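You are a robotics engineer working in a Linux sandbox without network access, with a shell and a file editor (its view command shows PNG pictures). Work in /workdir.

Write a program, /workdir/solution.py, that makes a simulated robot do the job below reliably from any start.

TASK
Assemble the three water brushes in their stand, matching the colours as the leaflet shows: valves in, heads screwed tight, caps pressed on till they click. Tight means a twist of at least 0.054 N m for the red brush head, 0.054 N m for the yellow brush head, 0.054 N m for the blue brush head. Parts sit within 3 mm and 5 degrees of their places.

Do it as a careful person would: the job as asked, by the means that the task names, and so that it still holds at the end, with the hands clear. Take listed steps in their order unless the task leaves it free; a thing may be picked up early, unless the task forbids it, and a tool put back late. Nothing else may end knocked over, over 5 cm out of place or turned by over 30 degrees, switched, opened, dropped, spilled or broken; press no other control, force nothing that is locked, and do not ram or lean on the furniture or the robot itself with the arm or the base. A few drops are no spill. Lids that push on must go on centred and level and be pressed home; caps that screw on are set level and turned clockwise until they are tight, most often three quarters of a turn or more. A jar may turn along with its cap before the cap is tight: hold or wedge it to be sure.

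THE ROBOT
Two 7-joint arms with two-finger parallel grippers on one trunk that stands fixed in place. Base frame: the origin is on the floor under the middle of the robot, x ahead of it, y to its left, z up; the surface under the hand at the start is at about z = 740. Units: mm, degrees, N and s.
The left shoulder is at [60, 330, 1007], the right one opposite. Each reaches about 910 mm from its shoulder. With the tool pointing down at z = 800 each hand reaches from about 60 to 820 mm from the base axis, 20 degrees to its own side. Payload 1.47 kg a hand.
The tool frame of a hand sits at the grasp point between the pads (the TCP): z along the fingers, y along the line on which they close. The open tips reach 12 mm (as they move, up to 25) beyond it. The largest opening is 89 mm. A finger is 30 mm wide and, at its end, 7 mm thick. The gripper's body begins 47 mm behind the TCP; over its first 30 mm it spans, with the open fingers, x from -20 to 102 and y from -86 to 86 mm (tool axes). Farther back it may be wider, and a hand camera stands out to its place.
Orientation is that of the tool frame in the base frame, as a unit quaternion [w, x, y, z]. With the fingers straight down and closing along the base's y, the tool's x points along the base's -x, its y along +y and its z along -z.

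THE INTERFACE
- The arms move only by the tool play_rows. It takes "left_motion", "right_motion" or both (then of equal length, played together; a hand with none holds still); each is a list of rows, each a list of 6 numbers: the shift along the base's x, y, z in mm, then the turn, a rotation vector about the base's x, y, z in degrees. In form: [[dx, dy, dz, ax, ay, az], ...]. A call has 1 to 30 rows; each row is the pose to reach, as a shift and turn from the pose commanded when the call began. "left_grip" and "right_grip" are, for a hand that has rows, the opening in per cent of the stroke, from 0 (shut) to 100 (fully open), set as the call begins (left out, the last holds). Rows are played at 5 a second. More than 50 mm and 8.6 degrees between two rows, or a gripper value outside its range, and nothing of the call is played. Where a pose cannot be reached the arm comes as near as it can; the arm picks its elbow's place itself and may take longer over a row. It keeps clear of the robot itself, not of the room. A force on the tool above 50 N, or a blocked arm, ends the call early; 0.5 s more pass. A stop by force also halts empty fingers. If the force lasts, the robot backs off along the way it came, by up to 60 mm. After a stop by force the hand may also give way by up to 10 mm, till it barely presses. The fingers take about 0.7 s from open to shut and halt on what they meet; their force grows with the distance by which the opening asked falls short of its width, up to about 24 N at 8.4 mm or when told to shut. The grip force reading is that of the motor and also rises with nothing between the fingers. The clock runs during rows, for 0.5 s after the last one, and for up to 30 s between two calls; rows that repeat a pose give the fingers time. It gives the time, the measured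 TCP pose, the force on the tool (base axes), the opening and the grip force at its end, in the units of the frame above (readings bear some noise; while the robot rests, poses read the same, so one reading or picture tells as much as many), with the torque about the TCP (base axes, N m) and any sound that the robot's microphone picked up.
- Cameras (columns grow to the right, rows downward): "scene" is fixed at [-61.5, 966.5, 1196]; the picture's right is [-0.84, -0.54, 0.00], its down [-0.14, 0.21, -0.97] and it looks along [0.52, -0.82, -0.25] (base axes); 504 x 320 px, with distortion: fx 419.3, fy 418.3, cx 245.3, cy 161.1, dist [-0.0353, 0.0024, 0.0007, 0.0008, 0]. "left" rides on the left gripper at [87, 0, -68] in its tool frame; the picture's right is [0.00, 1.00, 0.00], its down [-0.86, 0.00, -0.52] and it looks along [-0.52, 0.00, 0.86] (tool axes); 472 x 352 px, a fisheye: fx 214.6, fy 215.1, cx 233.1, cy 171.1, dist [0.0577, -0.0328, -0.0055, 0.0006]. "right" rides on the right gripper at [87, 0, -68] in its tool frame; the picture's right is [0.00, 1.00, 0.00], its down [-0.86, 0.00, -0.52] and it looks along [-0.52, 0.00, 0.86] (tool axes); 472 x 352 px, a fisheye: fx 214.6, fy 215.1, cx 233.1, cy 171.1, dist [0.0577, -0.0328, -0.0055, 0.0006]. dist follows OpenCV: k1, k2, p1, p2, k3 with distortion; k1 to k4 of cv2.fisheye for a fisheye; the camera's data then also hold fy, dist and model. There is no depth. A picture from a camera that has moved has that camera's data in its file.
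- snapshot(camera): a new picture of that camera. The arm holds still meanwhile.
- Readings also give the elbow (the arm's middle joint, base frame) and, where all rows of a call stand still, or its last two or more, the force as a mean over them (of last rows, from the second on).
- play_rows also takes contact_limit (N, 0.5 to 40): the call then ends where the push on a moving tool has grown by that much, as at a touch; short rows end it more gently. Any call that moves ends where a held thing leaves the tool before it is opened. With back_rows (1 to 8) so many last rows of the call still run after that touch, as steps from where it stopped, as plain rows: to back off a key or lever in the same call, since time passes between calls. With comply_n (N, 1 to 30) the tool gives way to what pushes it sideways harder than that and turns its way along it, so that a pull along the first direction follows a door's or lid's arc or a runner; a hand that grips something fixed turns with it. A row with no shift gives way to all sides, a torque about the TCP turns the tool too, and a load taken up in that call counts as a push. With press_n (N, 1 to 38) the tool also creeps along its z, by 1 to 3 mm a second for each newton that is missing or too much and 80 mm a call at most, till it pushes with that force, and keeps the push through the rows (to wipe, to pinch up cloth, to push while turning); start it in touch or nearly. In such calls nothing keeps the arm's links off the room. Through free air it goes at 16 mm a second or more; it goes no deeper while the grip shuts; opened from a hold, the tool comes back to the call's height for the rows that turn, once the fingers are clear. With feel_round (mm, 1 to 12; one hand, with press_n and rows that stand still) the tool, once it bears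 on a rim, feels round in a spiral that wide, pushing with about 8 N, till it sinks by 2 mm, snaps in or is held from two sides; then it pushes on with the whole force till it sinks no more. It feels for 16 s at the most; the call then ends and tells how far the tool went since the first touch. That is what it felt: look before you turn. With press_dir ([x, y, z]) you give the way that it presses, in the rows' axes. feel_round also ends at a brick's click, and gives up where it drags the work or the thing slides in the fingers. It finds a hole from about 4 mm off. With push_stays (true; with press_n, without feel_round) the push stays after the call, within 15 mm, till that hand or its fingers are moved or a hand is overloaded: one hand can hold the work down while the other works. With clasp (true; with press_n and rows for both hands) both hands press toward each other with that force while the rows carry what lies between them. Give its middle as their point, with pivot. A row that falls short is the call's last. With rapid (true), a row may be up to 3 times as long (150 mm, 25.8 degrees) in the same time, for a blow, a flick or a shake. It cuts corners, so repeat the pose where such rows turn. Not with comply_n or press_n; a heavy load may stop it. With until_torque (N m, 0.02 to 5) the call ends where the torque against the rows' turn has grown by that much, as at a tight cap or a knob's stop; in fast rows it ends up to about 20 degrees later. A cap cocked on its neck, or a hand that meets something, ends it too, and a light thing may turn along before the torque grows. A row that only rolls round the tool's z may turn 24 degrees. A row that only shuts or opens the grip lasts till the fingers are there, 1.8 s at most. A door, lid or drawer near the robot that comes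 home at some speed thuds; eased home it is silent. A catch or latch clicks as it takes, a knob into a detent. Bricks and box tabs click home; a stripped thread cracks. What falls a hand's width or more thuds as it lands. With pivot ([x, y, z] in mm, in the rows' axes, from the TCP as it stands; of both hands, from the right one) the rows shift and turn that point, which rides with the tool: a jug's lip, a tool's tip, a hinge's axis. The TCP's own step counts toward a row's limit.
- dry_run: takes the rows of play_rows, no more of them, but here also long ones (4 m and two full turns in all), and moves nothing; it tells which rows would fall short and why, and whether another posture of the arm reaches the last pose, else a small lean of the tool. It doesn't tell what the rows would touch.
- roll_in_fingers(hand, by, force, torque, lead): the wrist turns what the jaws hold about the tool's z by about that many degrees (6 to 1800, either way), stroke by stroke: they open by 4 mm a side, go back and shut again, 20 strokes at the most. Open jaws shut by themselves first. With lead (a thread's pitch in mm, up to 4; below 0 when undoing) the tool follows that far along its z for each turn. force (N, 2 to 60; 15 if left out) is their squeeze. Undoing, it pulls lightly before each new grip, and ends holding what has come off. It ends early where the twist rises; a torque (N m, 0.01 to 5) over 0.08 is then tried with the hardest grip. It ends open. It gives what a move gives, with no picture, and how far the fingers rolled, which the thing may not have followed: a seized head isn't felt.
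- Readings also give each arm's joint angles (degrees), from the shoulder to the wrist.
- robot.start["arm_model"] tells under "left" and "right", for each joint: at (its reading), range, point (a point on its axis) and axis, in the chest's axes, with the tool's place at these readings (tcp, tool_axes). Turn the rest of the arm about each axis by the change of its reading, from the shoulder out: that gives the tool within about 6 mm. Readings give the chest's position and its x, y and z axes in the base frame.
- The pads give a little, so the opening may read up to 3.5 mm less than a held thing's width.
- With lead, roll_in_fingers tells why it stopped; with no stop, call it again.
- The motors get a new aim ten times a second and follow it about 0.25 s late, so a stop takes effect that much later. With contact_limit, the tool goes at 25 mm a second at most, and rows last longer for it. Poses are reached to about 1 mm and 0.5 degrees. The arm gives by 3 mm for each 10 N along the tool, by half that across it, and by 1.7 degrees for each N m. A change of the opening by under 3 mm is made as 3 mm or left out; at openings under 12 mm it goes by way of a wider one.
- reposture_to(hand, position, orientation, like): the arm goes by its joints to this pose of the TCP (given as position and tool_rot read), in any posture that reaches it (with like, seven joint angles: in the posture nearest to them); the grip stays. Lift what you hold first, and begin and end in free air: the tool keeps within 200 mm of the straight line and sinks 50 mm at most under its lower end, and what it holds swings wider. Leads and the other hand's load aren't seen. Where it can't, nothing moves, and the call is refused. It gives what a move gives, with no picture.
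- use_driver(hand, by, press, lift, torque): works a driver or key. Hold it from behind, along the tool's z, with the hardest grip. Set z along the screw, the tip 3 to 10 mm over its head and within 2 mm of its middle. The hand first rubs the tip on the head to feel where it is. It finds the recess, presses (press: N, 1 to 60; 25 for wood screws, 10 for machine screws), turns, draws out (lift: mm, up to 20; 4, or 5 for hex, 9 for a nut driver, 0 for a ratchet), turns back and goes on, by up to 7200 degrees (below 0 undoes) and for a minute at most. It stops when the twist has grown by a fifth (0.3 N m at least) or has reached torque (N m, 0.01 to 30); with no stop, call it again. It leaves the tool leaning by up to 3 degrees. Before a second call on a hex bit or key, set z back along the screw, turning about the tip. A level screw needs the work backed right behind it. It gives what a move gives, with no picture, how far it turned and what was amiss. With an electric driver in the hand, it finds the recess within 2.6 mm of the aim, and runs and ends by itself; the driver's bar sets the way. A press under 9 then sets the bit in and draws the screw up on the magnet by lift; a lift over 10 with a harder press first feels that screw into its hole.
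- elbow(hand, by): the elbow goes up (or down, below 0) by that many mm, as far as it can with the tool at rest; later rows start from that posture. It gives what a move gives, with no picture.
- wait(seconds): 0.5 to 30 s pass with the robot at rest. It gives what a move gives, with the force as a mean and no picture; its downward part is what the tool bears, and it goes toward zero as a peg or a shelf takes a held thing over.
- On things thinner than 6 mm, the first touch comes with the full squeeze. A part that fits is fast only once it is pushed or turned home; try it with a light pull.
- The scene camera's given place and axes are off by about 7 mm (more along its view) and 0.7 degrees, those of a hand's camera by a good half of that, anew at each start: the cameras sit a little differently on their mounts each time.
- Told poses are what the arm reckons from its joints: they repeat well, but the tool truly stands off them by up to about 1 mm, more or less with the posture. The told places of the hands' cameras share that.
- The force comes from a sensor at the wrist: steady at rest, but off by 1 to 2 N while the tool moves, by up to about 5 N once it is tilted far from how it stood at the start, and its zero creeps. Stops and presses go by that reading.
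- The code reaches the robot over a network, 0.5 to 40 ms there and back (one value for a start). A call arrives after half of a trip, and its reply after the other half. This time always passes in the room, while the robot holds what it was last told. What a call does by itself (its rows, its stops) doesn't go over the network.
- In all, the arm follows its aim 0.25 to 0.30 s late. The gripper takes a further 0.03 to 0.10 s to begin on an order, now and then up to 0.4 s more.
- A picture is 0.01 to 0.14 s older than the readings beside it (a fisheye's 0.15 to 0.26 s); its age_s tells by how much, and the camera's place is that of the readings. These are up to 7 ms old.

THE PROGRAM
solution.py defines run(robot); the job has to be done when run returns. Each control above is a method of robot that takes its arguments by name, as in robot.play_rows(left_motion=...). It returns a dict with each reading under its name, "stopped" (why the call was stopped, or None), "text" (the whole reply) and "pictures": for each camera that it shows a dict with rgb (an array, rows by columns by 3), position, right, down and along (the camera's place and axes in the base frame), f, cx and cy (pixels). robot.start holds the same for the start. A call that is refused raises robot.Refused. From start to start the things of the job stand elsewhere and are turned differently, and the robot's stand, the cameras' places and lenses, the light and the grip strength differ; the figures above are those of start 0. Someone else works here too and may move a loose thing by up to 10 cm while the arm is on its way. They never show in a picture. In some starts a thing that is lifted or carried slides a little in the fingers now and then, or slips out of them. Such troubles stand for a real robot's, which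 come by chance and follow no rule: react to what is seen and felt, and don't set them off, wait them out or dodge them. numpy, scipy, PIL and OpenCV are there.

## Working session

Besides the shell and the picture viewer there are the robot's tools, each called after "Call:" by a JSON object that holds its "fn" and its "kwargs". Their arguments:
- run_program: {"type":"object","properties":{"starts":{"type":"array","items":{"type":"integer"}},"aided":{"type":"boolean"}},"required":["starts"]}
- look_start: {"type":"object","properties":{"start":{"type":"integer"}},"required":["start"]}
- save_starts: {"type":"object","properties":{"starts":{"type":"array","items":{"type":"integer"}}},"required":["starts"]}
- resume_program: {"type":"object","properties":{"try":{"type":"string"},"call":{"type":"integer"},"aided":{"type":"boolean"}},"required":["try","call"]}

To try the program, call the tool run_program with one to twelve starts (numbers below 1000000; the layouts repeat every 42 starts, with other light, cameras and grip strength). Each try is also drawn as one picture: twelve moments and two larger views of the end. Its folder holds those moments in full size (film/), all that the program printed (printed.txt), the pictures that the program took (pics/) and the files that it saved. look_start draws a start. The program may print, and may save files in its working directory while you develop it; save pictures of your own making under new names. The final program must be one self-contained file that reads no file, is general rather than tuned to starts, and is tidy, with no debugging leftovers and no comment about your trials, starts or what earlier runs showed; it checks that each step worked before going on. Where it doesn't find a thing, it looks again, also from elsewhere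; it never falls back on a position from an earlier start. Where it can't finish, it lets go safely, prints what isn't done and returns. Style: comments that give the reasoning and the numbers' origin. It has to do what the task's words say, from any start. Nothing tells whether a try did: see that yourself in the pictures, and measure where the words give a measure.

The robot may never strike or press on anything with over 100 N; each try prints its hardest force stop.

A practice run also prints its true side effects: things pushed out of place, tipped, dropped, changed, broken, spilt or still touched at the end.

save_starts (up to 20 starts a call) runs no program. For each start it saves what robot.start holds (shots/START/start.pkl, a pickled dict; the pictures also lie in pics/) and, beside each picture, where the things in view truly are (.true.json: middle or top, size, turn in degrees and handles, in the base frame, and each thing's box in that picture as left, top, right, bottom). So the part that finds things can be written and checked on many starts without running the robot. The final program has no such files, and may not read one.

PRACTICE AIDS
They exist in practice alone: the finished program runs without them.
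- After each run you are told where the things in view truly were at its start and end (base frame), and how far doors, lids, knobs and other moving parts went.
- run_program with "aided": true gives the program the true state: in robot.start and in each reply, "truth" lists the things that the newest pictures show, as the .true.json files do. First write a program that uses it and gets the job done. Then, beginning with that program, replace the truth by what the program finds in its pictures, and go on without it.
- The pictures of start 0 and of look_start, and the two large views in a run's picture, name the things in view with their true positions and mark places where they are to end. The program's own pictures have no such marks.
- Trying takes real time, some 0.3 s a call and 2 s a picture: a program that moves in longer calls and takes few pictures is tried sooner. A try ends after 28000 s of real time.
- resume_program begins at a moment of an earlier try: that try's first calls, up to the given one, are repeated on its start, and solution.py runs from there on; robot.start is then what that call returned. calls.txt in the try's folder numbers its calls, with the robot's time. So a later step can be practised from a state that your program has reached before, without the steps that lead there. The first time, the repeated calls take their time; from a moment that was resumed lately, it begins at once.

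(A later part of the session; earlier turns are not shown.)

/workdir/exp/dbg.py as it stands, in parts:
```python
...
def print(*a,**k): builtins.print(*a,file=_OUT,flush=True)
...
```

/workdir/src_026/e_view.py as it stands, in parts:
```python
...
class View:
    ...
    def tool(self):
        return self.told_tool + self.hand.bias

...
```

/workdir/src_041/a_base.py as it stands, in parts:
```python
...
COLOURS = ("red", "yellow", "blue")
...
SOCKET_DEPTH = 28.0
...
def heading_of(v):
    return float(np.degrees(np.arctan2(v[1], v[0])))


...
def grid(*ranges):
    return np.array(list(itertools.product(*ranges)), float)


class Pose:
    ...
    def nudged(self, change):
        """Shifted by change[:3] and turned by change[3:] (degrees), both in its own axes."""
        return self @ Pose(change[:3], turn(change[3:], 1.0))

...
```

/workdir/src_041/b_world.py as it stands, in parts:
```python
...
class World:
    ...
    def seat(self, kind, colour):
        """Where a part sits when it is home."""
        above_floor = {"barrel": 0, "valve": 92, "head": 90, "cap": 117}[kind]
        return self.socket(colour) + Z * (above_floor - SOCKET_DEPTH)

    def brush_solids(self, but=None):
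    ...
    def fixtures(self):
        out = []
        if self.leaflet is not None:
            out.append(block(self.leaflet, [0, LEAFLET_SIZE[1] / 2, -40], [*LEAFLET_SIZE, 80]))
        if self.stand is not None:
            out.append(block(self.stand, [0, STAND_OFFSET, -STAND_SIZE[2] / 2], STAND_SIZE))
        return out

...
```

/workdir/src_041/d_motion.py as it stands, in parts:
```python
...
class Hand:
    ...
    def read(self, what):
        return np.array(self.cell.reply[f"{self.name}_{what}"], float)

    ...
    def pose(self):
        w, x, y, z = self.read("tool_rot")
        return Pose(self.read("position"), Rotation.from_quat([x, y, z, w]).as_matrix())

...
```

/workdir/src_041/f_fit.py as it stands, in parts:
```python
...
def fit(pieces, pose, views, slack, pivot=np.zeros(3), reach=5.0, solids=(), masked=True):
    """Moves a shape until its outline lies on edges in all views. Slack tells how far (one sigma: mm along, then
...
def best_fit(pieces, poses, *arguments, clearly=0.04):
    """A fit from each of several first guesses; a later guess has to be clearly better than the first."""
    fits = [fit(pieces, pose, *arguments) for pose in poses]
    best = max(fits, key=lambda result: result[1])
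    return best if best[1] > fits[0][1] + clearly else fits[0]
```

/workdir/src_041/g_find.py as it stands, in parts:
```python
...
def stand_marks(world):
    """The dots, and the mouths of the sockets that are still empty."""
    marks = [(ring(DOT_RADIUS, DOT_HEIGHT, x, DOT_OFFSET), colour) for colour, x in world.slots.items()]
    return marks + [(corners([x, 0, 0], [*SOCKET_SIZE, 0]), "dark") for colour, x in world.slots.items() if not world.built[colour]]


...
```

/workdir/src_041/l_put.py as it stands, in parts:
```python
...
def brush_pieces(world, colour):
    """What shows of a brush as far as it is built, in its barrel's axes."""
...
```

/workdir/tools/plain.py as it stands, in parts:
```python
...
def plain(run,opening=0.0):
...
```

View /workdir/v/valves42.png

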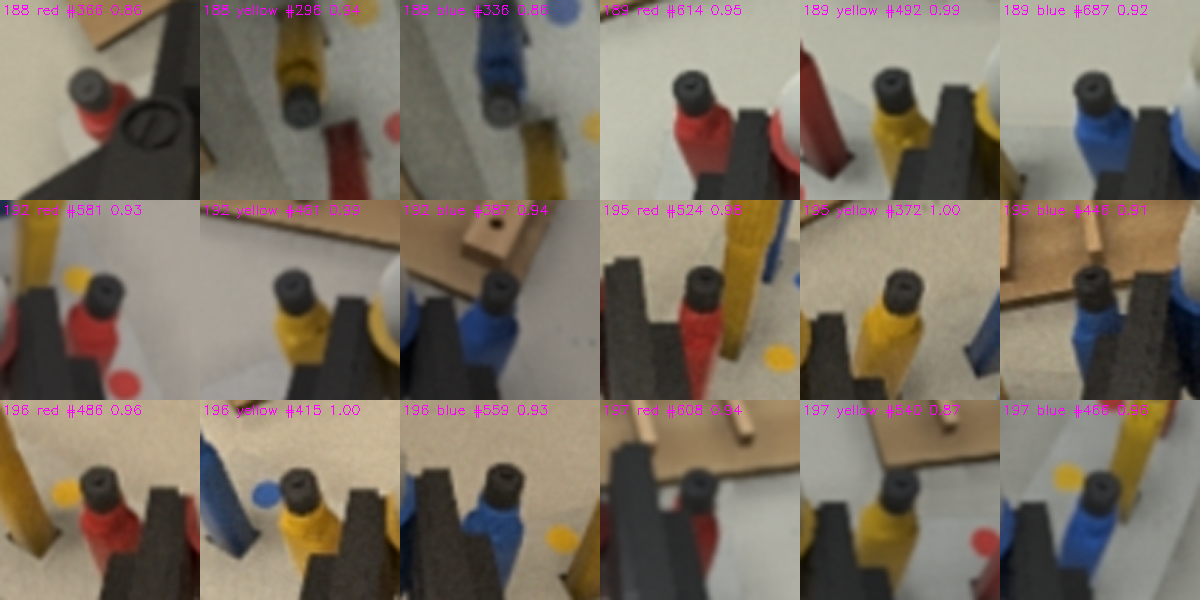

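Call:
{"fn": "run_program", "kwargs": {"starts": [200,201,202,203,204,205,206,207,208,216,218,228]}}

```text
start 200: the program ran to its end; ended at 1136 s after 676 calls; force stops 0; side effects: none; picture: runs/043_start200/film.png
truly, at the start (base frame, mm): water brush stand middle [521.0, -27.0, 758.0], turned -140.0 degrees; red water brush barrel middle [606.0, 118.0, 768.0], turned -90.0 degrees; flow valve middle [575.0, 287.0, 751.0], turned 130.0 degrees; yellow water brush barrel middle [606.0, 242.0, 768.0], turned -90.0 degrees; flow valve middle [666.0, 212.0, 760.0], turned 3.0 degrees; blue water brush barrel middle [606.0, 180.0, 768.0], turned -90.0 degrees; flow valve middle [729.0, 104.0, 760.0], turned -128.0 degrees; red brush head middle [535.0, -372.0, 759.0], turned -159.0 degrees; red brush cap middle [652.0, -216.0, 759.0], turned -78.0 degrees; yellow brush head middle [644.0, -254.0, 759.0], turned 59.0 degrees; yellow brush cap middle [657.0, -423.0, 750.0], turned -103.0 degrees; blue brush head middle [573.0, -244.0, 759.0], turned -70.0 degrees; blue brush cap middle [575.0, -328.0, 759.0], turned -60.0 degrees; water brush parts board middle [635.0, -280.0, 748.0], turned -90.0 degrees; water brush parts board middle [635.0, 180.0, 751.0], turned -90.0 degrees
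truly, at the end (base frame, mm): water brush stand middle [521.0, -27.0, 758.0], turned -140.0 degrees; red water brush barrel middle [566.0, 6.0, 799.0], turned -142.0 degrees; flow valve middle [523.0, -30.0, 851.0], turned 166.0 degrees; yellow water brush barrel middle [523.0, -30.0, 799.0], turned -141.0 degrees; flow valve middle [566.0, 7.0, 851.0], turned -36.0 degrees; blue water brush barrel middle [480.0, -66.0, 799.0], turned -142.0 degrees; flow valve middle [480.0, -66.0, 851.0], turned -162.0 degrees; red brush head middle [566.0, 6.0, 867.0], turned 131.0 degrees; red brush cap middle [566.0, 6.0, 890.0], turned 158.0 degrees; yellow brush head middle [523.0, -30.0, 868.0], turned 138.0 degrees; yellow brush cap middle [523.0, -30.0, 890.0], turned -5.0 degrees; blue brush head middle [480.0, -66.0, 870.0], turned 173.0 degrees; blue brush cap middle [480.0, -66.0, 890.0], turned -171.0 degrees; red painting shirt middle [562.0, -587.0, 762.0], its own corners (two of the hem, then the upper outer ends) [[542.0, -629.0, 741.0], [577.0, -594.0, 762.0], [496.0, -671.0, 743.0], [637.0, -619.0, 741.0]], the middle of its top edge [484.0, -487.0, 744.0], 24% lying open; water brush parts board middle [635.0, -280.0, 748.0], turned -90.0 degrees
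the fingers met something on their way down to the valve
All three brushes are assembled.

start 201: the program ran to its end; ended at 1135 s after 665 calls; force stops 0; side effects: none; picture: runs/043_start201/film.png
truly, at the start (base frame, mm): water brush stand middle [570.0, -10.0, 758.0], turned -90.0 degrees; red water brush barrel middle [555.0, 207.0, 768.0], turned -100.0 degrees; flow valve middle [639.0, 106.0, 746.0], turned 171.0 degrees; yellow water brush barrel middle [577.0, 330.0, 768.0], turned -100.0 degrees; flow valve middle [688.0, 186.0, 751.0], turned 111.0 degrees; blue water brush barrel middle [566.0, 269.0, 768.0], turned -100.0 degrees; flow valve middle [684.0, 219.0, 760.0], turned 82.0 degrees; red brush head middle [622.0, -302.0, 758.0], turned -174.0 degrees; red brush cap middle [628.0, -164.0, 759.0], turned 4.0 degrees; yellow brush head middle [673.0, -278.0, 759.0], turned -46.0 degrees; yellow brush cap middle [453.0, -117.0, 750.0], turned 142.0 degrees; blue brush head middle [639.0, -116.0, 752.0], turned 11.0 degrees; blue brush cap middle [721.0, -199.0, 759.0], turned 161.0 degrees; red painting shirt middle [562.0, -537.0, 762.0], its own corners (two of the hem, then the upper outer ends) [[542.0, -579.0, 741.0], [577.0, -544.0, 762.0], [496.0, -621.0, 743.0], [637.0, -569.0, 741.0]], the middle of its top edge [484.0, -437.0, 744.0], 24% lying open; water brush parts board middle [594.0, 264.0, 751.0], turned -100.0 degrees
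truly, at the end (base frame, mm): water brush stand middle [570.0, -10.0, 758.0], turned -90.0 degrees; red water brush barrel middle [573.0, 46.0, 799.0], turned -92.0 degrees; flow valve middle [574.0, -10.0, 851.0], turned 51.0 degrees; yellow water brush barrel middle [574.0, -10.0, 799.0], turned -91.0 degrees; flow valve middle [574.0, 46.0, 851.0], turned 86.0 degrees; blue water brush barrel middle [574.0, -66.0, 799.0], turned -92.0 degrees; flow valve middle [574.0, -66.0, 851.0], turned 47.0 degrees; red brush head middle [573.0, 46.0, 867.0], turned -137.0 degrees; red brush cap middle [573.0, 46.0, 890.0], turned 2.0 degrees; yellow brush head middle [574.0, -10.0, 868.0], turned 150.0 degrees; yellow brush cap middle [574.0, -10.0, 890.0], turned 31.0 degrees; blue brush head middle [574.0, -66.0, 870.0], turned 178.0 degrees; blue brush cap middle [574.0, -66.0, 890.0], turned -119.0 degrees; red painting shirt middle [562.0, -537.0, 762.0], its own corners (two of the hem, then the upper outer ends) [[542.0, -579.0, 741.0], [577.0, -544.0, 762.0], [496.0, -621.0, 743.0], [637.0, -569.0, 741.0]], the middle of its top edge [484.0, -437.0, 744.0], 24% lying open; water brush parts board middle [594.0, 264.0, 751.0], turned -100.0 degrees
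All three brushes are assembled.

start 202: the program ran to its end; ended at 1242 s after 740 calls; force stops 0; side effects: none; picture: runs/043_start202/film.png
truly, at the start (base frame, mm): water brush stand middle [606.0, 1.0, 758.0], turned 29.0 degrees; red water brush barrel middle [560.0, 167.0, 768.0], turned -96.0 degrees; flow valve middle [694.0, 320.0, 751.0], turned 21.0 degrees; yellow water brush barrel middle [574.0, 290.0, 768.0], turned -96.0 degrees; flow valve middle [651.0, 276.0, 760.0], turned 81.0 degrees; blue water brush barrel middle [567.0, 228.0, 768.0], turned -96.0 degrees; flow valve middle [627.0, 330.0, 751.0], turned -156.0 degrees; red brush head middle [532.0, -147.0, 759.0], turned 144.0 degrees; red brush cap middle [722.0, -185.0, 759.0], turned -100.0 degrees; yellow brush head middle [630.0, -207.0, 759.0], turned 58.0 degrees; yellow brush cap middle [550.0, -305.0, 759.0], turned 115.0 degrees; blue brush head middle [724.0, -241.0, 759.0], turned -10.0 degrees; blue brush cap middle [633.0, -290.0, 759.0], turned 89.0 degrees; red painting shirt middle [562.0, -537.0, 762.0], its own corners (two of the hem, then the upper outer ends) [[542.0, -579.0, 741.0], [577.0, -544.0, 762.0], [496.0, -621.0, 743.0], [637.0, -569.0, 741.0]], the middle of its top edge [484.0, -437.0, 744.0], 24% lying open; water brush parts board middle [596.0, 225.0, 751.0], turned -96.0 degrees
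truly, at the end (base frame, mm): water brush stand middle [606.0, 1.0, 758.0], turned 29.0 degrees; red water brush barrel middle [555.0, -23.0, 799.0], turned -153.0 degrees; yellow water brush barrel middle [604.0, 4.0, 799.0], turned -153.0 degrees; blue water brush barrel middle [653.0, 32.0, 799.0], turned -153.0 degrees; red brush head middle [555.0, -23.0, 867.0], turned -123.0 degrees; red brush cap middle [555.0, -23.0, 890.0], turned -164.0 degrees; yellow brush head middle [604.0, 4.0, 868.0], turned -92.0 degrees; yellow brush cap middle [604.0, 5.0, 890.0], turned -162.0 degrees; blue brush head middle [653.0, 32.0, 870.0], turned 132.0 degrees; blue brush cap middle [653.0, 32.0, 890.0], turned -86.0 degrees; red painting shirt middle [562.0, -537.0, 762.0], its own corners (two of the hem, then the upper outer ends) [[542.0, -579.0, 741.0], [577.0, -544.0, 762.0], [496.0, -621.0, 743.0], [637.0, -569.0, 741.0]], the middle of its top edge [484.0, -437.0, 744.0], 24% lying open; water brush parts board middle [596.0, 225.0, 751.0], turned -96.0 degrees
the red barrel isn't between the fingers
the valve isn't where it seemed to be
All three brushes are assembled.

start 203: the program ran to its end; ended at 1525 s after 978 calls; force stops 0; side effects: none; picture: runs/043_start203/film.png
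truly, at the start (base frame, mm): water brush stand middle [641.0, -5.0, 758.0], turned -109.0 degrees; red water brush barrel middle [656.0, 168.0, 768.0], turned -90.0 degrees; flow valve middle [730.0, 339.0, 751.0], turned 44.0 degrees; yellow water brush barrel middle [656.0, 292.0, 768.0], turned -90.0 degrees; flow valve middle [617.0, 71.0, 746.0], turned 174.0 degrees; blue water brush barrel middle [656.0, 230.0, 768.0], turned -90.0 degrees; flow valve middle [568.0, 184.0, 746.0], turned -84.0 degrees; red brush head middle [639.0, -323.0, 758.0], turned 74.0 degrees; red brush cap middle [581.0, -346.0, 750.0], turned -84.0 degrees; yellow brush head middle [593.0, -125.0, 755.0], turned 167.0 degrees; yellow brush cap middle [775.0, -319.0, 759.0], turned 78.0 degrees; blue brush head middle [538.0, -304.0, 750.0], turned 21.0 degrees; blue brush cap middle [682.0, -236.0, 759.0], turned -151.0 degrees; water brush parts board middle [685.0, 230.0, 751.0], turned -90.0 degrees; water brush parts board middle [685.0, -230.0, 748.0], turned -90.0 degrees
truly, at the end (base frame, mm): water brush stand middle [641.0, -5.0, 758.0], turned -109.0 degrees; red water brush barrel middle [663.0, 47.0, 799.0], turned -109.0 degrees; flow valve middle [641.0, 55.0, 782.0], turned 72.0 degrees; yellow water brush barrel middle [645.0, -6.0, 799.0], turned -109.0 degrees; flow valve middle [617.0, 71.0, 746.0], turned 174.0 degrees; blue water brush barrel middle [626.0, -59.0, 799.0], turned -109.0 degrees; flow valve middle [422.0, 199.0, 746.0], turned 90.0 degrees; red brush head middle [639.0, -323.0, 758.0], turned 74.0 degrees; red brush cap middle [581.0, -346.0, 750.0], turned -84.0 degrees; yellow brush head middle [593.0, -125.0, 755.0], turned 167.0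 degrees; yellow brush cap middle [775.0, -319.0, 759.0], turned 78.0 degrees; blue brush head middle [538.0, -304.0, 750.0], turned 21.0 degrees; blue brush cap middle [682.0, -236.0, 759.0], turned -151.0 degrees; red painting shirt middle [612.0, -537.0, 762.0], its own corners (two of the hem, then the upper outer ends) [[592.0, -579.0, 741.0], [627.0, -544.0, 762.0], [546.0, -621.0, 743.0], [687.0, -569.0, 741.0]], the middle of its top edge [534.0, -437.0, 744.0], 24% lying open
the valve sits otherwise in the fingers than was planned for
there is no valve in the red brush
the valve has moved
the valve isn't where it seemed to be
the stand isn't where it was
the fingers met something on their way down to the valve
the fingers met something on their way down to the valve
the stand isn't where it was
the fingers met something on their way down to the valve
the stand isn't where it was
the stand isn't where it was
the stand isn't where it was
the stand isn't found
Not done: red valve, yellow valve, blue valve, red head, yellow head, blue head, red cap, yellow cap, blue cap

start 204: the program ran to its end; ended at 1243 s after 738 calls; force stops 0; side effects: none; picture: runs/043_start204/film.png
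truly, at the start (base frame, mm): water brush stand middle [578.0, -40.0, 758.0], turned -63.0 degrees; red water brush barrel middle [616.0, 129.0, 768.0], turned -91.0 degrees; flow valve middle [698.0, 162.0, 760.0], turned -10.0 degrees; yellow water brush barrel middle [619.0, 253.0, 768.0], turned -91.0 degrees; flow valve middle [769.0, 266.0, 746.0], turned -87.0 degrees; blue water brush barrel middle [618.0, 191.0, 768.0], turned -91.0 degrees; flow valve middle [638.0, 287.0, 760.0], turned -57.0 degrees; red brush head middle [605.0, -322.0, 758.0], turned -30.0 degrees; red brush cap middle [683.0, -333.0, 759.0], turned -92.0 degrees; yellow brush head middle [658.0, -234.0, 758.0], turned -172.0 degrees; yellow brush cap middle [700.0, -416.0, 750.0], turned -85.0 degrees; blue brush head middle [693.0, -198.0, 759.0], turned -120.0 degrees; blue brush cap middle [747.0, -336.0, 759.0], turned -145.0 degrees; water brush parts board middle [647.0, 190.0, 751.0], turned -91.0 degrees; water brush parts board middle [684.0, -290.0, 748.0], turned -88.0 degrees
truly, at the end (base frame, mm): water brush stand middle [578.0, -40.0, 758.0], turned -63.0 degrees; red water brush barrel middle [557.0, 12.0, 799.0], turned -65.0 degrees; yellow water brush barrel middle [582.0, -38.0, 799.0], turned -65.0 degrees; blue water brush barrel middle [607.0, -88.0, 799.0], turned -65.0 degrees; red brush head middle [557.0, 12.0, 867.0], turned -171.0 degrees; red brush cap middle [557.0, 12.0, 890.0], turned -155.0 degrees; yellow brush head middle [582.0, -38.0, 868.0], turned -94.0 degrees; yellow brush cap middle [582.0, -38.0, 890.0], turned 51.0 degrees; blue brush head middle [607.0, -88.0, 870.0], turned -148.0 degrees; blue brush cap middle [607.0, -88.0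, 890.0], turned -144.0 degrees; red painting shirt middle [612.0, -587.0, 762.0], its own corners (two of the hem, then the upper outer ends) [[592.0, -629.0, 741.0], [627.0, -594.0, 762.0], [546.0, -671.0, 743.0], [687.0, -619.0, 741.0]], the middle of its top edge [534.0, -487.0, 744.0], 24% lying open; water brush parts board middle [684.0, -290.0, 748.0], turned -88.0 degrees
the blue cap isn't where it seemed to be
the right arm took another posture than the one that was checked
All three brushes are assembled.

start 205: the program ran to its end; ended at 1229 s after 720 calls; force stops 0; side effects: none; picture: runs/043_start205/film.png
truly, at the start (base frame, mm): water brush stand middle [595.0, 67.0, 758.0], turned -62.0 degrees; red water brush barrel middle [656.0, 218.0, 768.0], turned -90.0 degrees; flow valve middle [674.0, 184.0, 760.0], turned 75.0 degrees; yellow water brush barrel middle [656.0, 342.0, 768.0], turned -90.0 degrees; flow valve middle [730.0, 280.0, 760.0], turned -120.0 degrees; blue water brush barrel middle [656.0, 280.0, 768.0], turned -90.0 degrees; flow valve middle [735.0, 353.0, 760.0], turned 146.0 degrees; red brush head middle [674.0, -227.0, 758.0], turned 25.0 degrees; red brush cap middle [705.0, -283.0, 758.0], turned -52.0 degrees; yellow brush head middle [627.0, -88.0, 758.0], turned -106.0 degrees; yellow brush cap middle [676.0, -119.0, 759.0], turned 0.0 degrees; blue brush head middle [598.0, -268.0, 759.0], turned 1.0 degrees; blue brush cap middle [701.0, -157.0, 759.0], turned 11.0 degrees; water brush parts board middle [685.0, -180.0, 748.0], turned -90.0 degrees
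truly, at the end (base frame, mm): water brush stand middle [595.0, 67.0, 758.0], turned -62.0 degrees; red water brush barrel middle [573.0, 119.0, 799.0], turned -63.0 degrees; flow valve middle [599.0, 69.0, 851.0], turned -74.0 degrees; yellow water brush barrel middle [599.0, 69.0, 799.0], turned -63.0 degrees; flow valve middle [573.0, 119.0, 851.0], turned -138.0 degrees; blue water brush barrel middle [625.0, 20.0, 799.0], turned -64.0 degrees; flow valve middle [625.0, 20.0, 851.0], turned 124.0 degrees; red brush head middle [573.0, 119.0, 867.0], turned -137.0 degrees; red brush cap middle [573.0, 119.0, 890.0], turned -179.0 degrees; yellow brush head middle [599.0, 69.0, 868.0], turned -138.0 degrees; yellow brush cap middle [599.0, 69.0, 890.0], turned -170.0 degrees; blue brush head middle [625.0, 19.0, 870.0], turned -169.0 degrees; blue brush cap middle [625.0, 19.0, 890.0], turned -172.0 degrees; red painting shirt middle [612.0, -487.0, 762.0], its own corners (two of the hem, then the upper outer ends) [[592.0, -529.0, 741.0], [627.0, -494.0, 762.0], [546.0, -571.0, 743.0], [687.0, -519.0, 741.0]], the middle of its top edge [534.0, -387.0, 744.0], 24% lying open
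the valve isn't where it seemed to be
the right arm took another posture than the one that was checked
All three brushes are assembled.

start 206: the program ran to its end; ended at 1130 s after 671 calls; force stops 0; side effects: none; picture: runs/043_start206/film.png
truly, at the start (base frame, mm): water brush stand middle [521.0, 7.0, 758.0], turned 83.0 degrees; red water brush barrel middle [597.0, 178.0, 768.0], turned -94.0 degrees; flow valve middle [700.0, 337.0, 751.0], turned -83.0 degrees; yellow water brush barrel middle [607.0, 302.0, 768.0], turned -94.0 degrees; flow valve middle [674.0, 136.0, 760.0], turned -44.0 degrees; blue water brush barrel middle [602.0, 240.0, 768.0], turned -94.0 degrees; red brush head middle [680.0, -100.0, 749.0], turned 115.0 degrees; red brush cap middle [554.0, -294.0, 759.0], turned 138.0 degrees; yellow brush head middle [455.0, -218.0, 750.0], turned 175.0 degrees; yellow brush cap middle [722.0, -258.0, 759.0], turned -150.0 degrees; blue brush head middle [603.0, -117.0, 752.0], turned 172.0 degrees; blue brush cap middle [653.0, -245.0, 759.0], turned 50.0 degrees; water brush parts board middle [631.0, 238.0, 751.0], turned -94.0 degrees; water brush parts board middle [635.0, -230.0, 748.0], turned -90.0 degrees; red painting shirt middle [562.0, -537.0, 762.0], its own corners (two of the hem, then the upper outer ends) [[542.0, -579.0, 741.0], [577.0, -544.0, 762.0], [496.0, -621.0, 743.0], [637.0, -569.0, 741.0]], the middle of its top edge [484.0, -437.0, 744.0], 24% lying open
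truly, at the end (base frame, mm): water brush stand middle [521.0, 7.0, 758.0], turned 83.0 degrees; red water brush barrel middle [510.0, -48.0, 799.0], turned -99.0 degrees; flow valve middle [517.0, 7.0, 851.0], turned -67.0 degrees; yellow water brush barrel middle [517.0, 7.0, 799.0], turned -99.0 degrees; flow valve middle [510.0, -48.0, 851.0], turned -110.0 degrees; blue water brush barrel middle [524.0, 63.0, 799.0], turned -99.0 degrees; flow valve middle [524.0, 63.0, 851.0], turned -16.0 degrees; red brush head middle [510.0, -48.0, 867.0], turned 36.0 degrees; red brush cap middle [510.0, -48.0, 890.0], turned -102.0 degrees; yellow brush head middle [517.0, 7.0, 868.0], turned -99.0 degrees; yellow brush cap middle [517.0, 7.0, 890.0], turned 167.0 degrees; blue brush head middle [524.0, 63.0, 870.0], turned -158.0 degrees; blue brush cap middle [524.0, 63.0, 890.0], turned -165.0 degrees; red painting shirt middle [562.0, -537.0, 762.0], its own corners (two of the hem, then the upper outer ends) [[542.0, -579.0, 741.0], [577.0, -544.0, 762.0], [496.0, -621.0, 743.0], [637.0, -569.0, 741.0]], the middle of its top edge [484.0, -437.0, 744.0], 24% lying open
All three brushes are assembled.

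start 207: the program ran to its end; ended at 1261 s after 739 calls; force stops 0; side effects: none; picture: runs/043_start207/film.png
truly, at the start (base frame, mm): water brush stand middle [640.0, 49.0, 758.0], turned 12.0 degrees; red water brush barrel middle [676.0, 243.0, 768.0], turned -74.0 degrees; flow valve middle [586.0, 279.0, 751.0], turned -97.0 degrees; yellow water brush barrel middle [641.0, 362.0, 768.0], turned -74.0 degrees; blue water brush barrel middle [659.0, 303.0, 768.0], turned -74.0 degrees; flow valve middle [699.0, 220.0, 760.0], turned -170.0 degrees; red brush head middle [770.0, -185.0, 758.0], turned -91.0 degrees; red brush cap middle [803.0, -57.0, 750.0], turned 15.0 degrees; yellow brush head middle [754.0, -268.0, 759.0], turned -168.0 degrees; yellow brush cap middle [683.0, -119.0, 759.0], turned -36.0 degrees; blue brush head middle [715.0, -293.0, 752.0], turned 166.0 degrees; blue brush cap middle [593.0, -202.0, 759.0], turned 78.0 degrees; water brush parts board middle [685.0, -180.0, 748.0], turned -90.0 degrees
truly, at the end (base frame, mm): water brush stand middle [640.0, 49.0, 758.0], turned 12.0 degrees; red water brush barrel middle [585.0, 42.0, 799.0], turned -171.0 degrees; yellow water brush barrel middle [640.0, 53.0, 799.0], turned -168.0 degrees; blue water brush barrel middle [694.0, 64.0, 799.0], turned -170.0 degrees; red brush head middle [585.0, 42.0, 867.0], turned -155.0 degrees; red brush cap middle [585.0, 42.0, 890.0], turned 37.0 degrees; yellow brush head middle [640.0, 53.0, 868.0], turned 175.0 degrees; yellow brush cap middle [640.0, 53.0, 890.0], turned -68.0 degrees; blue brush head middle [694.0, 64.0, 870.0], turned -110.0 degrees; blue brush cap middle [694.0, 64.0, 890.0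], turned -94.0 degrees; red painting shirt middle [612.0, -487.0, 762.0], its own corners (two of the hem, then the upper outer ends) [[592.0, -529.0, 741.0], [627.0, -494.0, 762.0], [546.0, -571.0, 743.0], [687.0, -519.0, 741.0]], the middle of its top edge [534.0, -387.0, 744.0], 24% lying open; water brush parts board middle [687.0, 311.0, 751.0], turned -74.0 degrees
All three brushes are assembled.

start 208: the program ran to its end; ended at 1131 s after 675 calls; force stops 0; side effects: none; picture: runs/043_start208/film.png
truly, at the start (base frame, mm): water brush stand middle [590.0, 1.0, 758.0], turned -75.0 degrees; red water brush barrel middle [612.0, 163.0, 768.0], turned -84.0 degrees; flow valve middle [482.0, 259.0, 746.0], turned -84.0 degrees; yellow water brush barrel middle [599.0, 286.0, 768.0], turned -84.0 degrees; flow valve middle [744.0, 201.0, 751.0], turned 8.0 degrees; blue water brush barrel middle [605.0, 225.0, 768.0], turned -84.0 degrees; flow valve middle [738.0, 128.0, 751.0], turned -139.0 degrees; red brush head middle [680.0, -152.0, 758.0], turned -89.0 degrees; red brush cap middle [452.0, -222.0, 750.0], turned -154.0 degrees; yellow brush head middle [580.0, -277.0, 759.0], turned -79.0 degrees; yellow brush cap middle [639.0, -234.0, 759.0], turned 87.0 degrees; blue brush head middle [642.0, -177.0, 758.0], turned 20.0 degrees; blue brush cap middle [556.0, -144.0, 759.0], turned -51.0 degrees; water brush parts board middle [636.0, -236.0, 748.0], turned -89.0 degrees; red painting shirt middle [562.0, -537.0, 762.0], its own corners (two of the hem, then the upper outer ends) [[542.0, -579.0, 741.0], [577.0, -544.0, 762.0], [496.0, -621.0, 743.0], [637.0, -569.0, 741.0]], the middle of its top edge [484.0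, -437.0, 744.0], 24% lying open; water brush leaflet middle [864.0, -90.0, 873.0], turned -89.0 degrees
truly, at the end (base frame, mm): water brush stand middle [591.0, 1.0, 758.0], turned -76.0 degrees; red water brush barrel middle [580.0, 56.0, 799.0], turned -78.0 degrees; flow valve middle [594.0, 2.0, 851.0], turned -115.0 degrees; yellow water brush barrel middle [594.0, 2.0, 799.0], turned -78.0 degrees; flow valve middle [608.0, -52.0, 851.0], turned -9.0 degrees; blue water brush barrel middle [608.0, -52.0, 799.0], turned -78.0 degrees; flow valve middle [580.0, 57.0, 851.0], turned -41.0 degrees; red brush head middle [580.0, 56.0, 867.0], turned 135.0 degrees; red brush cap middle [581.0, 56.0, 891.0], turned -48.0 degrees; yellow brush head middle [594.0, 2.0, 868.0], turned -144.0 degrees; yellow brush cap middle [594.0, 2.0, 890.0], turned -149.0 degrees; blue brush head middle [608.0, -52.0, 870.0], turned -81.0 degrees; blue brush cap middle [608.0, -52.0, 890.0], turned -176.0 degrees; red painting shirt middle [562.0, -537.0, 762.0], its own corners (two of the hem, then the upper outer ends) [[542.0, -579.0, 741.0], [577.0, -544.0, 762.0], [496.0, -621.0, 743.0], [637.0, -569.0, 741.0]], the middle of its top edge [484.0, -437.0, 744.0], 24% lying open
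All three brushes are assembled.

start 216: the program ran to its end; ended at 1613 s after 941 calls; force stops 0; side effects: none; picture: runs/043_start216/film.png
truly, at the start (base frame, mm): water brush stand middle [675.0, 47.0, 758.0], turned -160.0 degrees; red water brush barrel middle [669.0, 225.0, 768.0], turned -110.0 degrees; flow valve middle [829.0, 347.0, 751.0], turned 138.0 degrees; yellow water brush barrel middle [712.0, 341.0, 768.0], turned -110.0 degrees; flow valve middle [775.0, 357.0, 760.0], turned 97.0 degrees; blue water brush barrel middle [690.0, 283.0, 768.0], turned -110.0 degrees; flow valve middle [736.0, 191.0, 760.0], turned 171.0 degrees; red brush head middle [693.0, -276.0, 759.0], turned -41.0 degrees; red brush cap middle [732.0, -121.0, 759.0], turned -45.0 degrees; yellow brush head middle [640.0, -143.0, 759.0], turned -53.0 degrees; yellow brush cap middle [667.0, -213.0, 759.0], turned -41.0 degrees; blue brush head middle [738.0, -170.0, 759.0], turned -66.0 degrees; blue brush cap middle [917.0, -199.0, 750.0], turned 4.0 degrees; water brush parts board middle [717.0, 273.0, 751.0], turned -110.0 degrees; water brush parts board middle [735.0, -180.0, 748.0], turned -90.0 degrees
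truly, at the end (base frame, mm): water brush stand middle [675.0, 47.0, 758.0], turned -160.0 degrees; red water brush barrel middle [729.0, 63.0, 799.0], turned -160.0 degrees; yellow water brush barrel middle [676.0, 44.0, 799.0], turned -162.0 degrees; blue water brush barrel middle [624.0, 24.0, 799.0], turned -161.0 degrees; red brush head middle [729.0, 63.0, 867.0], turned -100.0 degrees; red brush cap middle [729.0, 63.0, 890.0], turned -116.0 degrees; yellow brush head middle [676.0, 44.0, 868.0], turned -173.0 degrees; yellow brush cap middle [676.0, 44.0, 890.0], turned -147.0 degrees; blue brush head middle [624.0, 24.0, 870.0], turned -118.0 degrees; blue brush cap middle [624.0, 24.0, 890.0], turned -69.0 degrees; red painting shirt middle [662.0, -487.0, 762.0], its own corners (two of the hem, then the upper outer ends) [[642.0, -529.0, 741.0], [676.0, -494.0, 762.0], [595.0, -571.0, 743.0], [736.0, -519.0, 741.0]], the middle of its top edge [584.0, -387.0, 744.0], 24% lying open
the valve isn't between the fingers
the fingers find no hold on the blue cap
All three brushes are assembled.

start 218: the program ran to its end; ended at 1215 s after 709 calls; force stops 0; side effects: none; picture: runs/043_start218/film.png
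truly, at the start (base frame, mm): water brush stand middle [549.0, -52.0, 758.0], turned -166.0 degrees; red water brush barrel middle [603.0, 172.0, 768.0], turned -98.0 degrees; flow valve middle [758.0, 237.0, 746.0], turned 63.0 degrees; yellow water brush barrel middle [620.0, 295.0, 768.0], turned -98.0 degrees; flow valve middle [729.0, 193.0, 760.0], turned -73.0 degrees; blue water brush barrel middle [612.0, 234.0, 768.0], turned -98.0 degrees; flow valve middle [680.0, 185.0, 760.0], turned 88.0 degrees; red brush head middle [654.0, -327.0, 759.0], turned 18.0 degrees; red brush cap middle [727.0, -288.0, 759.0], turned -83.0 degrees; yellow brush head middle [619.0, -317.0, 759.0], turned 103.0 degrees; yellow brush cap middle [759.0, -161.0, 750.0], turned -8.0 degrees; blue brush head middle [697.0, -170.0, 759.0], turned -154.0 degrees; blue brush cap middle [557.0, -299.0, 759.0], turned 166.0 degrees; water brush parts board middle [629.0, -246.0, 748.0], turned -97.0 degrees; red painting shirt middle [562.0, -537.0, 762.0], its own corners (two of the hem, then the upper outer ends) [[542.0, -579.0, 741.0], [576.0, -544.0, 762.0], [495.0, -621.0, 743.0], [636.0, -569.0, 741.0]], the middle of its top edge [484.0, -437.0, 744.0], 24% lying open
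truly, at the end (base frame, mm): water brush stand middle [549.0, -52.0, 758.0], turned -166.0 degrees; red water brush barrel middle [604.0, -43.0, 799.0], turned -169.0 degrees; flow valve middle [550.0, -56.0, 851.0], turned -18.0 degrees; yellow water brush barrel middle [550.0, -56.0, 799.0], turned -169.0 degrees; flow valve middle [495.0, -70.0, 851.0], turned -107.0 degrees; blue water brush barrel middle [495.0, -70.0, 799.0], turned -167.0 degrees; flow valve middle [604.0, -43.0, 851.0], turned 69.0 degrees; red brush head middle [604.0, -43.0, 867.0], turned -45.0 degrees; red brush cap middle [604.0, -43.0, 890.0], turned -106.0 degrees; yellow brush head middle [550.0, -56.0, 868.0], turned -108.0 degrees; yellow brush cap middle [550.0, -57.0, 891.0], turned -178.0 degrees; blue brush head middle [495.0, -70.0, 870.0], turned -122.0 degrees; blue brush cap middle [495.0, -70.0, 890.0], turned -118.0 degrees; red painting shirt middle [562.0, -537.0, 762.0], its own corners (two of the hem, then the upper outer ends) [[542.0, -579.0, 741.0], [576.0, -544.0, 762.0], [495.0, -621.0, 743.0], [636.0, -569.0, 741.0]], the middle of its top edge [484.0, -437.0, 744.0], 24% lying open; water brush parts board middle [629.0, -246.0, 748.0], turned -97.0 degrees
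All three brushes are assembled.

start 228: the program ran to its end; ended at 1222 s after 719 calls; force stops 0; side effects: none; picture: runs/043_start228/film.png
truly, at the start (base frame, mm): water brush stand middle [574.0, -113.0, 758.0], turned -16.0 degrees; red water brush barrel middle [609.0, 66.0, 768.0], turned -92.0 degrees; flow valve middle [772.0, 74.0, 750.0], turned 123.0 degrees; yellow water brush barrel middle [614.0, 190.0, 768.0], turned -92.0 degrees; flow valve middle [526.0, 190.0, 746.0], turned -86.0 degrees; blue water brush barrel middle [611.0, 128.0, 768.0], turned -92.0 degrees; flow valve middle [738.0, 274.0, 746.0], turned -41.0 degrees; red brush head middle [809.0, -312.0, 750.0], turned -172.0 degrees; red brush cap middle [720.0, -272.0, 759.0], turned -46.0 degrees; yellow brush head middle [617.0, -268.0, 759.0], turned -37.0 degrees; yellow brush cap middle [661.0, -317.0, 759.0], turned -79.0 degrees; blue brush head middle [535.0, -415.0, 759.0], turned -78.0 degrees; blue brush cap middle [563.0, -245.0, 759.0], turned -127.0 degrees; water brush parts board middle [635.0, -330.0, 748.0], turned -90.0 degrees; water brush parts board middle [640.0, 127.0, 751.0], turned -92.0 degrees
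truly, at the end (base frame, mm): water brush stand middle [574.0, -113.0, 758.0], turned -16.0 degrees; red water brush barrel middle [521.0, -94.0, 799.0], turned 163.0 degrees; flow valve middle [629.0, -125.0, 851.0], turned 137.0 degrees; yellow water brush barrel middle [575.0, -109.0, 799.0], turned 163.0 degrees; flow valve middle [574.0, -109.0, 851.0], turned 120.0 degrees; blue water brush barrel middle [629.0, -125.0, 799.0], turned 162.0 degrees; flow valve middle [521.0, -94.0, 851.0], turned 30.0 degrees; red brush head middle [521.0, -94.0, 867.0], turned -92.0 degrees; red brush cap middle [521.0, -93.0, 891.0], turned -151.0 degrees; yellow brush head middle [575.0, -109.0, 868.0], turned -125.0 degrees; yellow brush cap middle [575.0, -109.0, 890.0], turned -118.0 degrees; blue brush head middle [629.0, -125.0, 870.0], turned -122.0 degrees; blue brush cap middle [629.0, -125.0, 890.0], turned -134.0 degrees; red painting shirt middle [562.0, -637.0, 762.0], its own corners (two of the hem, then the upper outer ends) [[542.0, -679.0, 741.0], [577.0, -644.0, 762.0], [496.0, -721.0, 743.0], [637.0, -669.0, 741.0]], the middle of its top edge [484.0, -537.0, 744.0], 24% lying open; water brush parts board middle [635.0, -330.0, 748.0], turned -90.0 degrees
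All three brushes are assembled.
```

View /workdir/runs/043_start203/film.png

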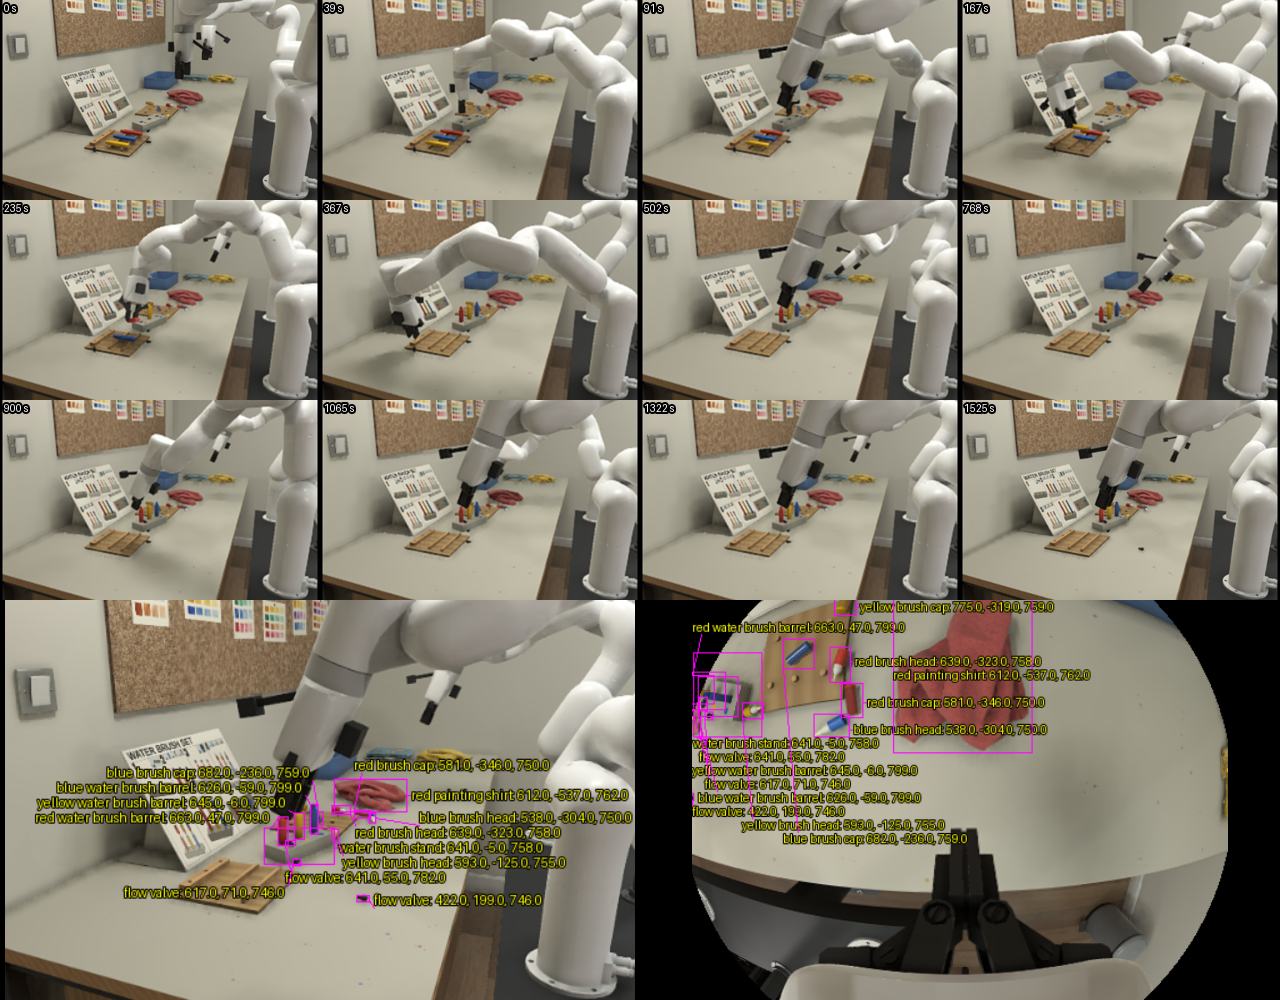

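```bash
cd /workdir; export OMP_NUM_THREADS=1; cat > exp/r17.py <<'EOF'
exec(open('/workdir/tools/plain.py').read())
c,V,sv=plain('043_start203'); w=c.world
w.built={k:['barrel'] for k in COLOURS}
print(w.stand.p,heading_of(w.stand.R[:,0]),w.slots)
T={int(l.split()[0]):l.split()[1] for l in open('runs/043_start203/calls.txt')}
ims=[]
for v in V[18:]:
    if v.n<120: continue
    d=np.linalg.norm(v.pose.p-w.stand.p)
    st,s=fit(stand_marks(w),w.stand,[v],[3,3,0,0,0,2],reach=8,solids=w.brush_solids())
    print(v.n,T[v.n],v.cam,v.tool.p.round(),round(d),round(s,2),(st.p-w.stand.p).round(1))
EOF
python exp/r17.py | awk '$7<330 || NR<4' | cut -c1-110 | head -120
```

```text
left True [-0.25  3.25 -5.1 ]
right True [-2.31 -1.56  0.57]
[645.68  -5.31 776.  ] 70.56316197672086 {'red': 56.0, 'yellow': 0.0, 'blue': -56.0}
120 211.3 left [566. -23. 891.] 251 0.44 [-0.9  0.6 -0. ]
124 216.0 left [624.   3. 866.] 206 0.02 [ 0.1 -0.   0. ]
138 235.2 left [644.  -5. 981.] 291 0.95 [ 0.3 -0.3  0. ]
148 250.5 left [605. 199. 818.] 219 0.9 [-1.5 -0.1 -0. ]
152 257.2 left [647. 168. 822.] 225 0.98 [ 0. -0. -0.]
157 265.5 left [674. 169. 844.] 252 0.97 [-0.6  0.2 -0. ]
168 284.6 left [582.  33. 866.] 229 0.59 [-1.6  1.3 -0. ]
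172 288.9 left [643.  56. 859.] 203 0.75 [-1.9  0.9 -0. ]
186 307.9 left [663.  49. 981.] 295 0.73 [-0.1 -0.3 -0. ]
195 324.1 left [591. 270. 834.] 270 0.0 [0. 0. 0.]
198 328.2 left [644. 231. 822.] 277 0.83 [-0.6  0.2 -0. ]
202 332.9 left [666. 231. 842.] 289 0.83 [-0.1  0.8 -0. ]
215 358.9 left [578.   4. 875.] 232 0.5 [-1.3  0.3 -0. ]
220 367.8 left [609. -52. 850.] 198 0.58 [-1.5  0.3 -0. ]
234 389.9 right [626. -57. 982.] 279 0.82 [-0.3  0.2  0. ]
263 422.9 left [656.  95. 949.] 291 0.92 [-1.1  0.1 -0. ]
268 430.6 left [657.  50. 894.] 229 0.96 [-0.8 -0.2 -0. ]
272 436.9 left [620. 107. 917.] 284 0.67 [-2.   0.7 -0. ]
276 445.8 left [647.  54. 885.] 231 0.59 [-1.5  0.3 -0. ]
310 487.4 left [662.  49. 980.] 294 0.73 [ 0.3 -0.1 -0. ]
339 540.7 left [559.  20. 938.] 274 0.69 [-1.1  0.6 -0. ]
368 580.0 right [560. -19. 939.] 268 0.74 [ 0.3  0.1 -0. ]
377 591.1 left [618.  71. 816.] 126 0.8 [-2.   0.1 -0. ]
381 596.3 left [645. 152. 804.] 165 0.39 [-2.1  0.4 -0. ]
388 603.4 left [654.  49. 861.] 185 0.65 [ 1.4  0.7 -0. ]
416 667.6 left [558.  20. 938.] 274 0.69 [-0.9  0.4 -0. ]
445 703.1 right [559. -19. 940.] 269 0.75 [0.3 0.  0. ]
454 713.7 right [807. -29. 815.] 205 0.0 [0. 0. 0.]
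486 772.9 left [559.  21. 937.] 274 0.67 [-0.7  0.5 -0. ]
515 807.1 right [560. -19. 939.] 268 0.75 [ 0.4  0.  -0. ]
522 818.5 right [670. -17. 982.] 279 0.67 [-0.3 -0.4 -0. ]
548 870.8 left [559.  20. 937.] 273 0.67 [-0.7  0.2 -0. ]
577 905.9 right [560. -20. 939.] 268 0.73 [-0.   0.2 -0. ]
587 918.2 left [590.  90. 785.] 110 0.7 [-2.5  0.2 -0. ]
591 923.5 left [638. 141. 822.] 183 0.71 [-3.1  0.6 -0. ]
597 931.0 left [617.  86. 821.] 215 0.06 [-0.2 -0.4  0. ]
625 990.5 left [559.  20. 938.] 274 0.71 [-0.9  0.8 -0. ]
653 1027.3 right [559. -19. 939.] 268 0.7 [0.5 0.  0. ]
663 1039.4 left [590.  92. 785.] 112 0.66 [-2.4  0.2 -0. ]
666 1042.0 left [640. 144. 817.] 184 0.64 [-2.5  1.  -0. ]
672 1051.8 left [617.  87. 822.] 216 0.09 [-0.  -0.4  0. ]
681 1062.9 right [666. -16. 983.] 291 0.93 [-0.5 -0.3  0. ]
707 1114.5 left [559.  20. 938.] 274 0.68 [-0.7  0.7 -0. ]
735 1147.5 right [560. -19. 939.] 268 0.72 [ 0.3  0.1 -0. ]
745 1159.5 left [590.  75. 789.] 170 0.59 [-1.9  0.5 -0. ]
749 1164.3 left [550.  22. 799.] 187 0.66 [-3.1  0.9 -0. ]
754 1169.8 left [617.  86. 822.] 215 0.25 [-0.7  0.3 -0. ]
781 1220.4 left [559.  20. 938.] 274 0.68 [-0.5  0.2 -0. ]
809 1252.6 right [560. -19. 939.] 268 0.72 [ 0.   0.1 -0. ]
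819 1265.8 left [686.  37. 981.] 312 0.58 [ 0.   1.1 -0. ]
845 1310.7 left [559.  20. 938.] 274 0.69 [-0.7  0.2 -0. ]
874 1345.7 right [560. -19. 939.] 268 0.72 [ 0.3 -0.1 -0. ]
882 1378.5 right [661. -68. 982.] 294 0.56 [-0.2 -0.2  0. ]
907 1424.8 left [559.  20. 938.] 274 0.67 [-0.9  0.5 -0. ]
936 1468.5 right [560. -19. 939.] 268 0.68 [ 0.2 -0.1 -0. ]
944 1477.7 left [555. 199. 791.] 197 0.0 [0. 0. 0.]
948 1482.7 left [552. 192. 793.] 293 0.47 [-0.7 -0.1 -0. ]
955 1493.1 left [567. 184. 826.] 272 0.71 [-1.7 -0.2 -0. ]
974 1525.4 left [400. 148. 792.] 233 0.0 [0. 0. 0.]Traceback (most recent call last):
  File "/workdir/exp/r17.py", line 11, in <module>
    print(v.n,T[v.n],v.cam,v.tool.p.round(),round(d),round(s,2),(st.p-w.stand.p).round(1))
              ~^^^^^
KeyError: 978
```

```bash
cd /workdir; export OMP_NUM_THREADS=1; cat > exp/r18.py <<'EOF'
exec(open('/workdir/tools/plain.py').read())
c,V,sv=plain('043_start203'); w=c.world; N={v.n:v for v in V}
w.built={k:['barrel'] for k in COLOURS}; st0=w.stand
print([v.n for v in V if 236<v.n<312],[v.n for v in V if v.n>936])
ims=[]
for n in (263,268,272,276,310,377,381,388,522,587,591,597,681,754,819,882):
    im=N[n].rgb.copy(); cv2.putText(im,str(n),(5,20),0,0.7,(255,0,255),2); ims.append(cv2.resize(im[:300,36:436],(400,300)))
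cv2.imwrite('v/s203.png',np.vstack([np.hstack(ims[i:i+4]) for i in range(0,16,4)])[...,::-1])
for n,col in ((522,'yellow'),(681,'yellow'),(819,'red'),(882,'blue'),(955,'red'),(955,'yellow'),(955,'blue')):
    for b in (['barrel'],['barrel','valve']):
        w.stand=st0; w.built[col]=b; v=N[n]
        s=fit(stand_marks(w),w.stand,[v],[3,3,0,0,0,2],reach=8,solids=w.brush_solids())[1]
        barrel=w.seat('barrel',col); leaning=[barrel.nudged([0,0,0,x,y,0]) for x,y in grid((0,-1.5,1.5),(0,-1.5,1.5))]
        s2=best_fit(brush_pieces(w,col),leaning,[v],[0.7,0.7,0.5,1.5,1.5,1],SOCKET_DEPTH/2*Z,4.0,w.fixtures()+w.brush_solids(but=col))[1]
        per=[round(fit([m],w.stand,[v],[1,1,0,0,0,0],reach=3,solids=w.brush_solids())[1],2) for m in stand_marks(w)]
        print(n,col,b,round(s,2),round(s2,2),per)
    w.built[col]=['barrel']
EOF
python exp/r18.py; sed -n 270,312p runs/043_start203/calls.txt | tr '\n' ';'
```

```text
left True [-0.25  3.25 -5.1 ]
right True [-2.31 -1.56  0.57]
[246, 249, 255, 263, 268, 272, 276, 310] [939, 944, 948, 955, 974, 978, 984, 994, 999, 1006, 1009, 1017, 1023, 1027, 1030]
522 yellow ['barrel'] 0.67 0.72 [0.14, 0.85, 0.99]
522 yellow ['barrel', 'valve'] 0.67 0.41 [0.14, 0.85, 0.99]
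681 yellow ['barrel'] 0.93 0.56 [0.0, 0.88, 0.84]
681 yellow ['barrel', 'valve'] 0.93 0.46 [0.0, 0.88, 0.84]
819 red ['barrel'] 0.58 0.5 [0.2, 0.63, 0.74]
819 red ['barrel', 'valve'] 0.58 0.39 [0.2, 0.63, 0.74]
882 blue ['barrel'] 0.56 0.71 [0.41, 0.0, 1.0]
882 blue ['barrel', 'valve'] 0.56 0.52 [0.41, 0.0, 1.0]
955 red ['barrel'] 0.71 0.76 [0.29, 0.66, 0.83]
955 red ['barrel', 'valve'] 0.71 0.76 [0.29, 0.66, 0.83]
955 yellow ['barrel'] 0.71 0.92 [0.29, 0.66, 0.83]
955 yellow ['barrel', 'valve'] 0.71 0.92 [0.29, 0.66, 0.83]
955 blue ['barrel'] 0.71 1.0 [0.29, 0.66, 0.83]
955 blue ['barrel', 'valve'] 0.71 1.0 [0.29, 0.66, 0.83]
270 434.0 s reposture_to;271 435.9 s reposture_to;272 436.9 s wait;273 437.0 s snapshot;274 441.1 s play_rows;275 444.5 s play_rows;276 445.8 s play_rows;277 446.5 s play_rows;278 448.5 s reposture_to;279 450.4 s reposture_to;280 451.4 s wait;281 451.4 s snapshot;282 454.2 s reposture_to;283 455.2 s wait;284 455.3 s snapshot;285 457.8 s reposture_to;286 458.9 s wait;287 458.9 s snapshot;288 461.0 s reposture_to;289 463.0 s reposture_to;290 465.0 s reposture_to;291 466.0 s wait;292 466.0 s snapshot;293 467.9 s reposture_to;294 469.5 s reposture_to;295 470.5 s wait;296 470.6 s snapshot;297 472.8 s reposture_to;298 474.8 s reposture_to;299 475.8 s wait;300 475.8 s snapshot;301 478.0 s reposture_to;302 479.0 s wait;303 479.1 s snapshot;304 481.0 s reposture_to;305 481.7 s play_rows;306 483.4 s reposture_to;307 484.4 s wait;308 484.5 s snapshot;309 486.3 s reposture_to;310 487.4 s wait;311 487.4 s snapshot;312 488.9 s reposture_to;
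```

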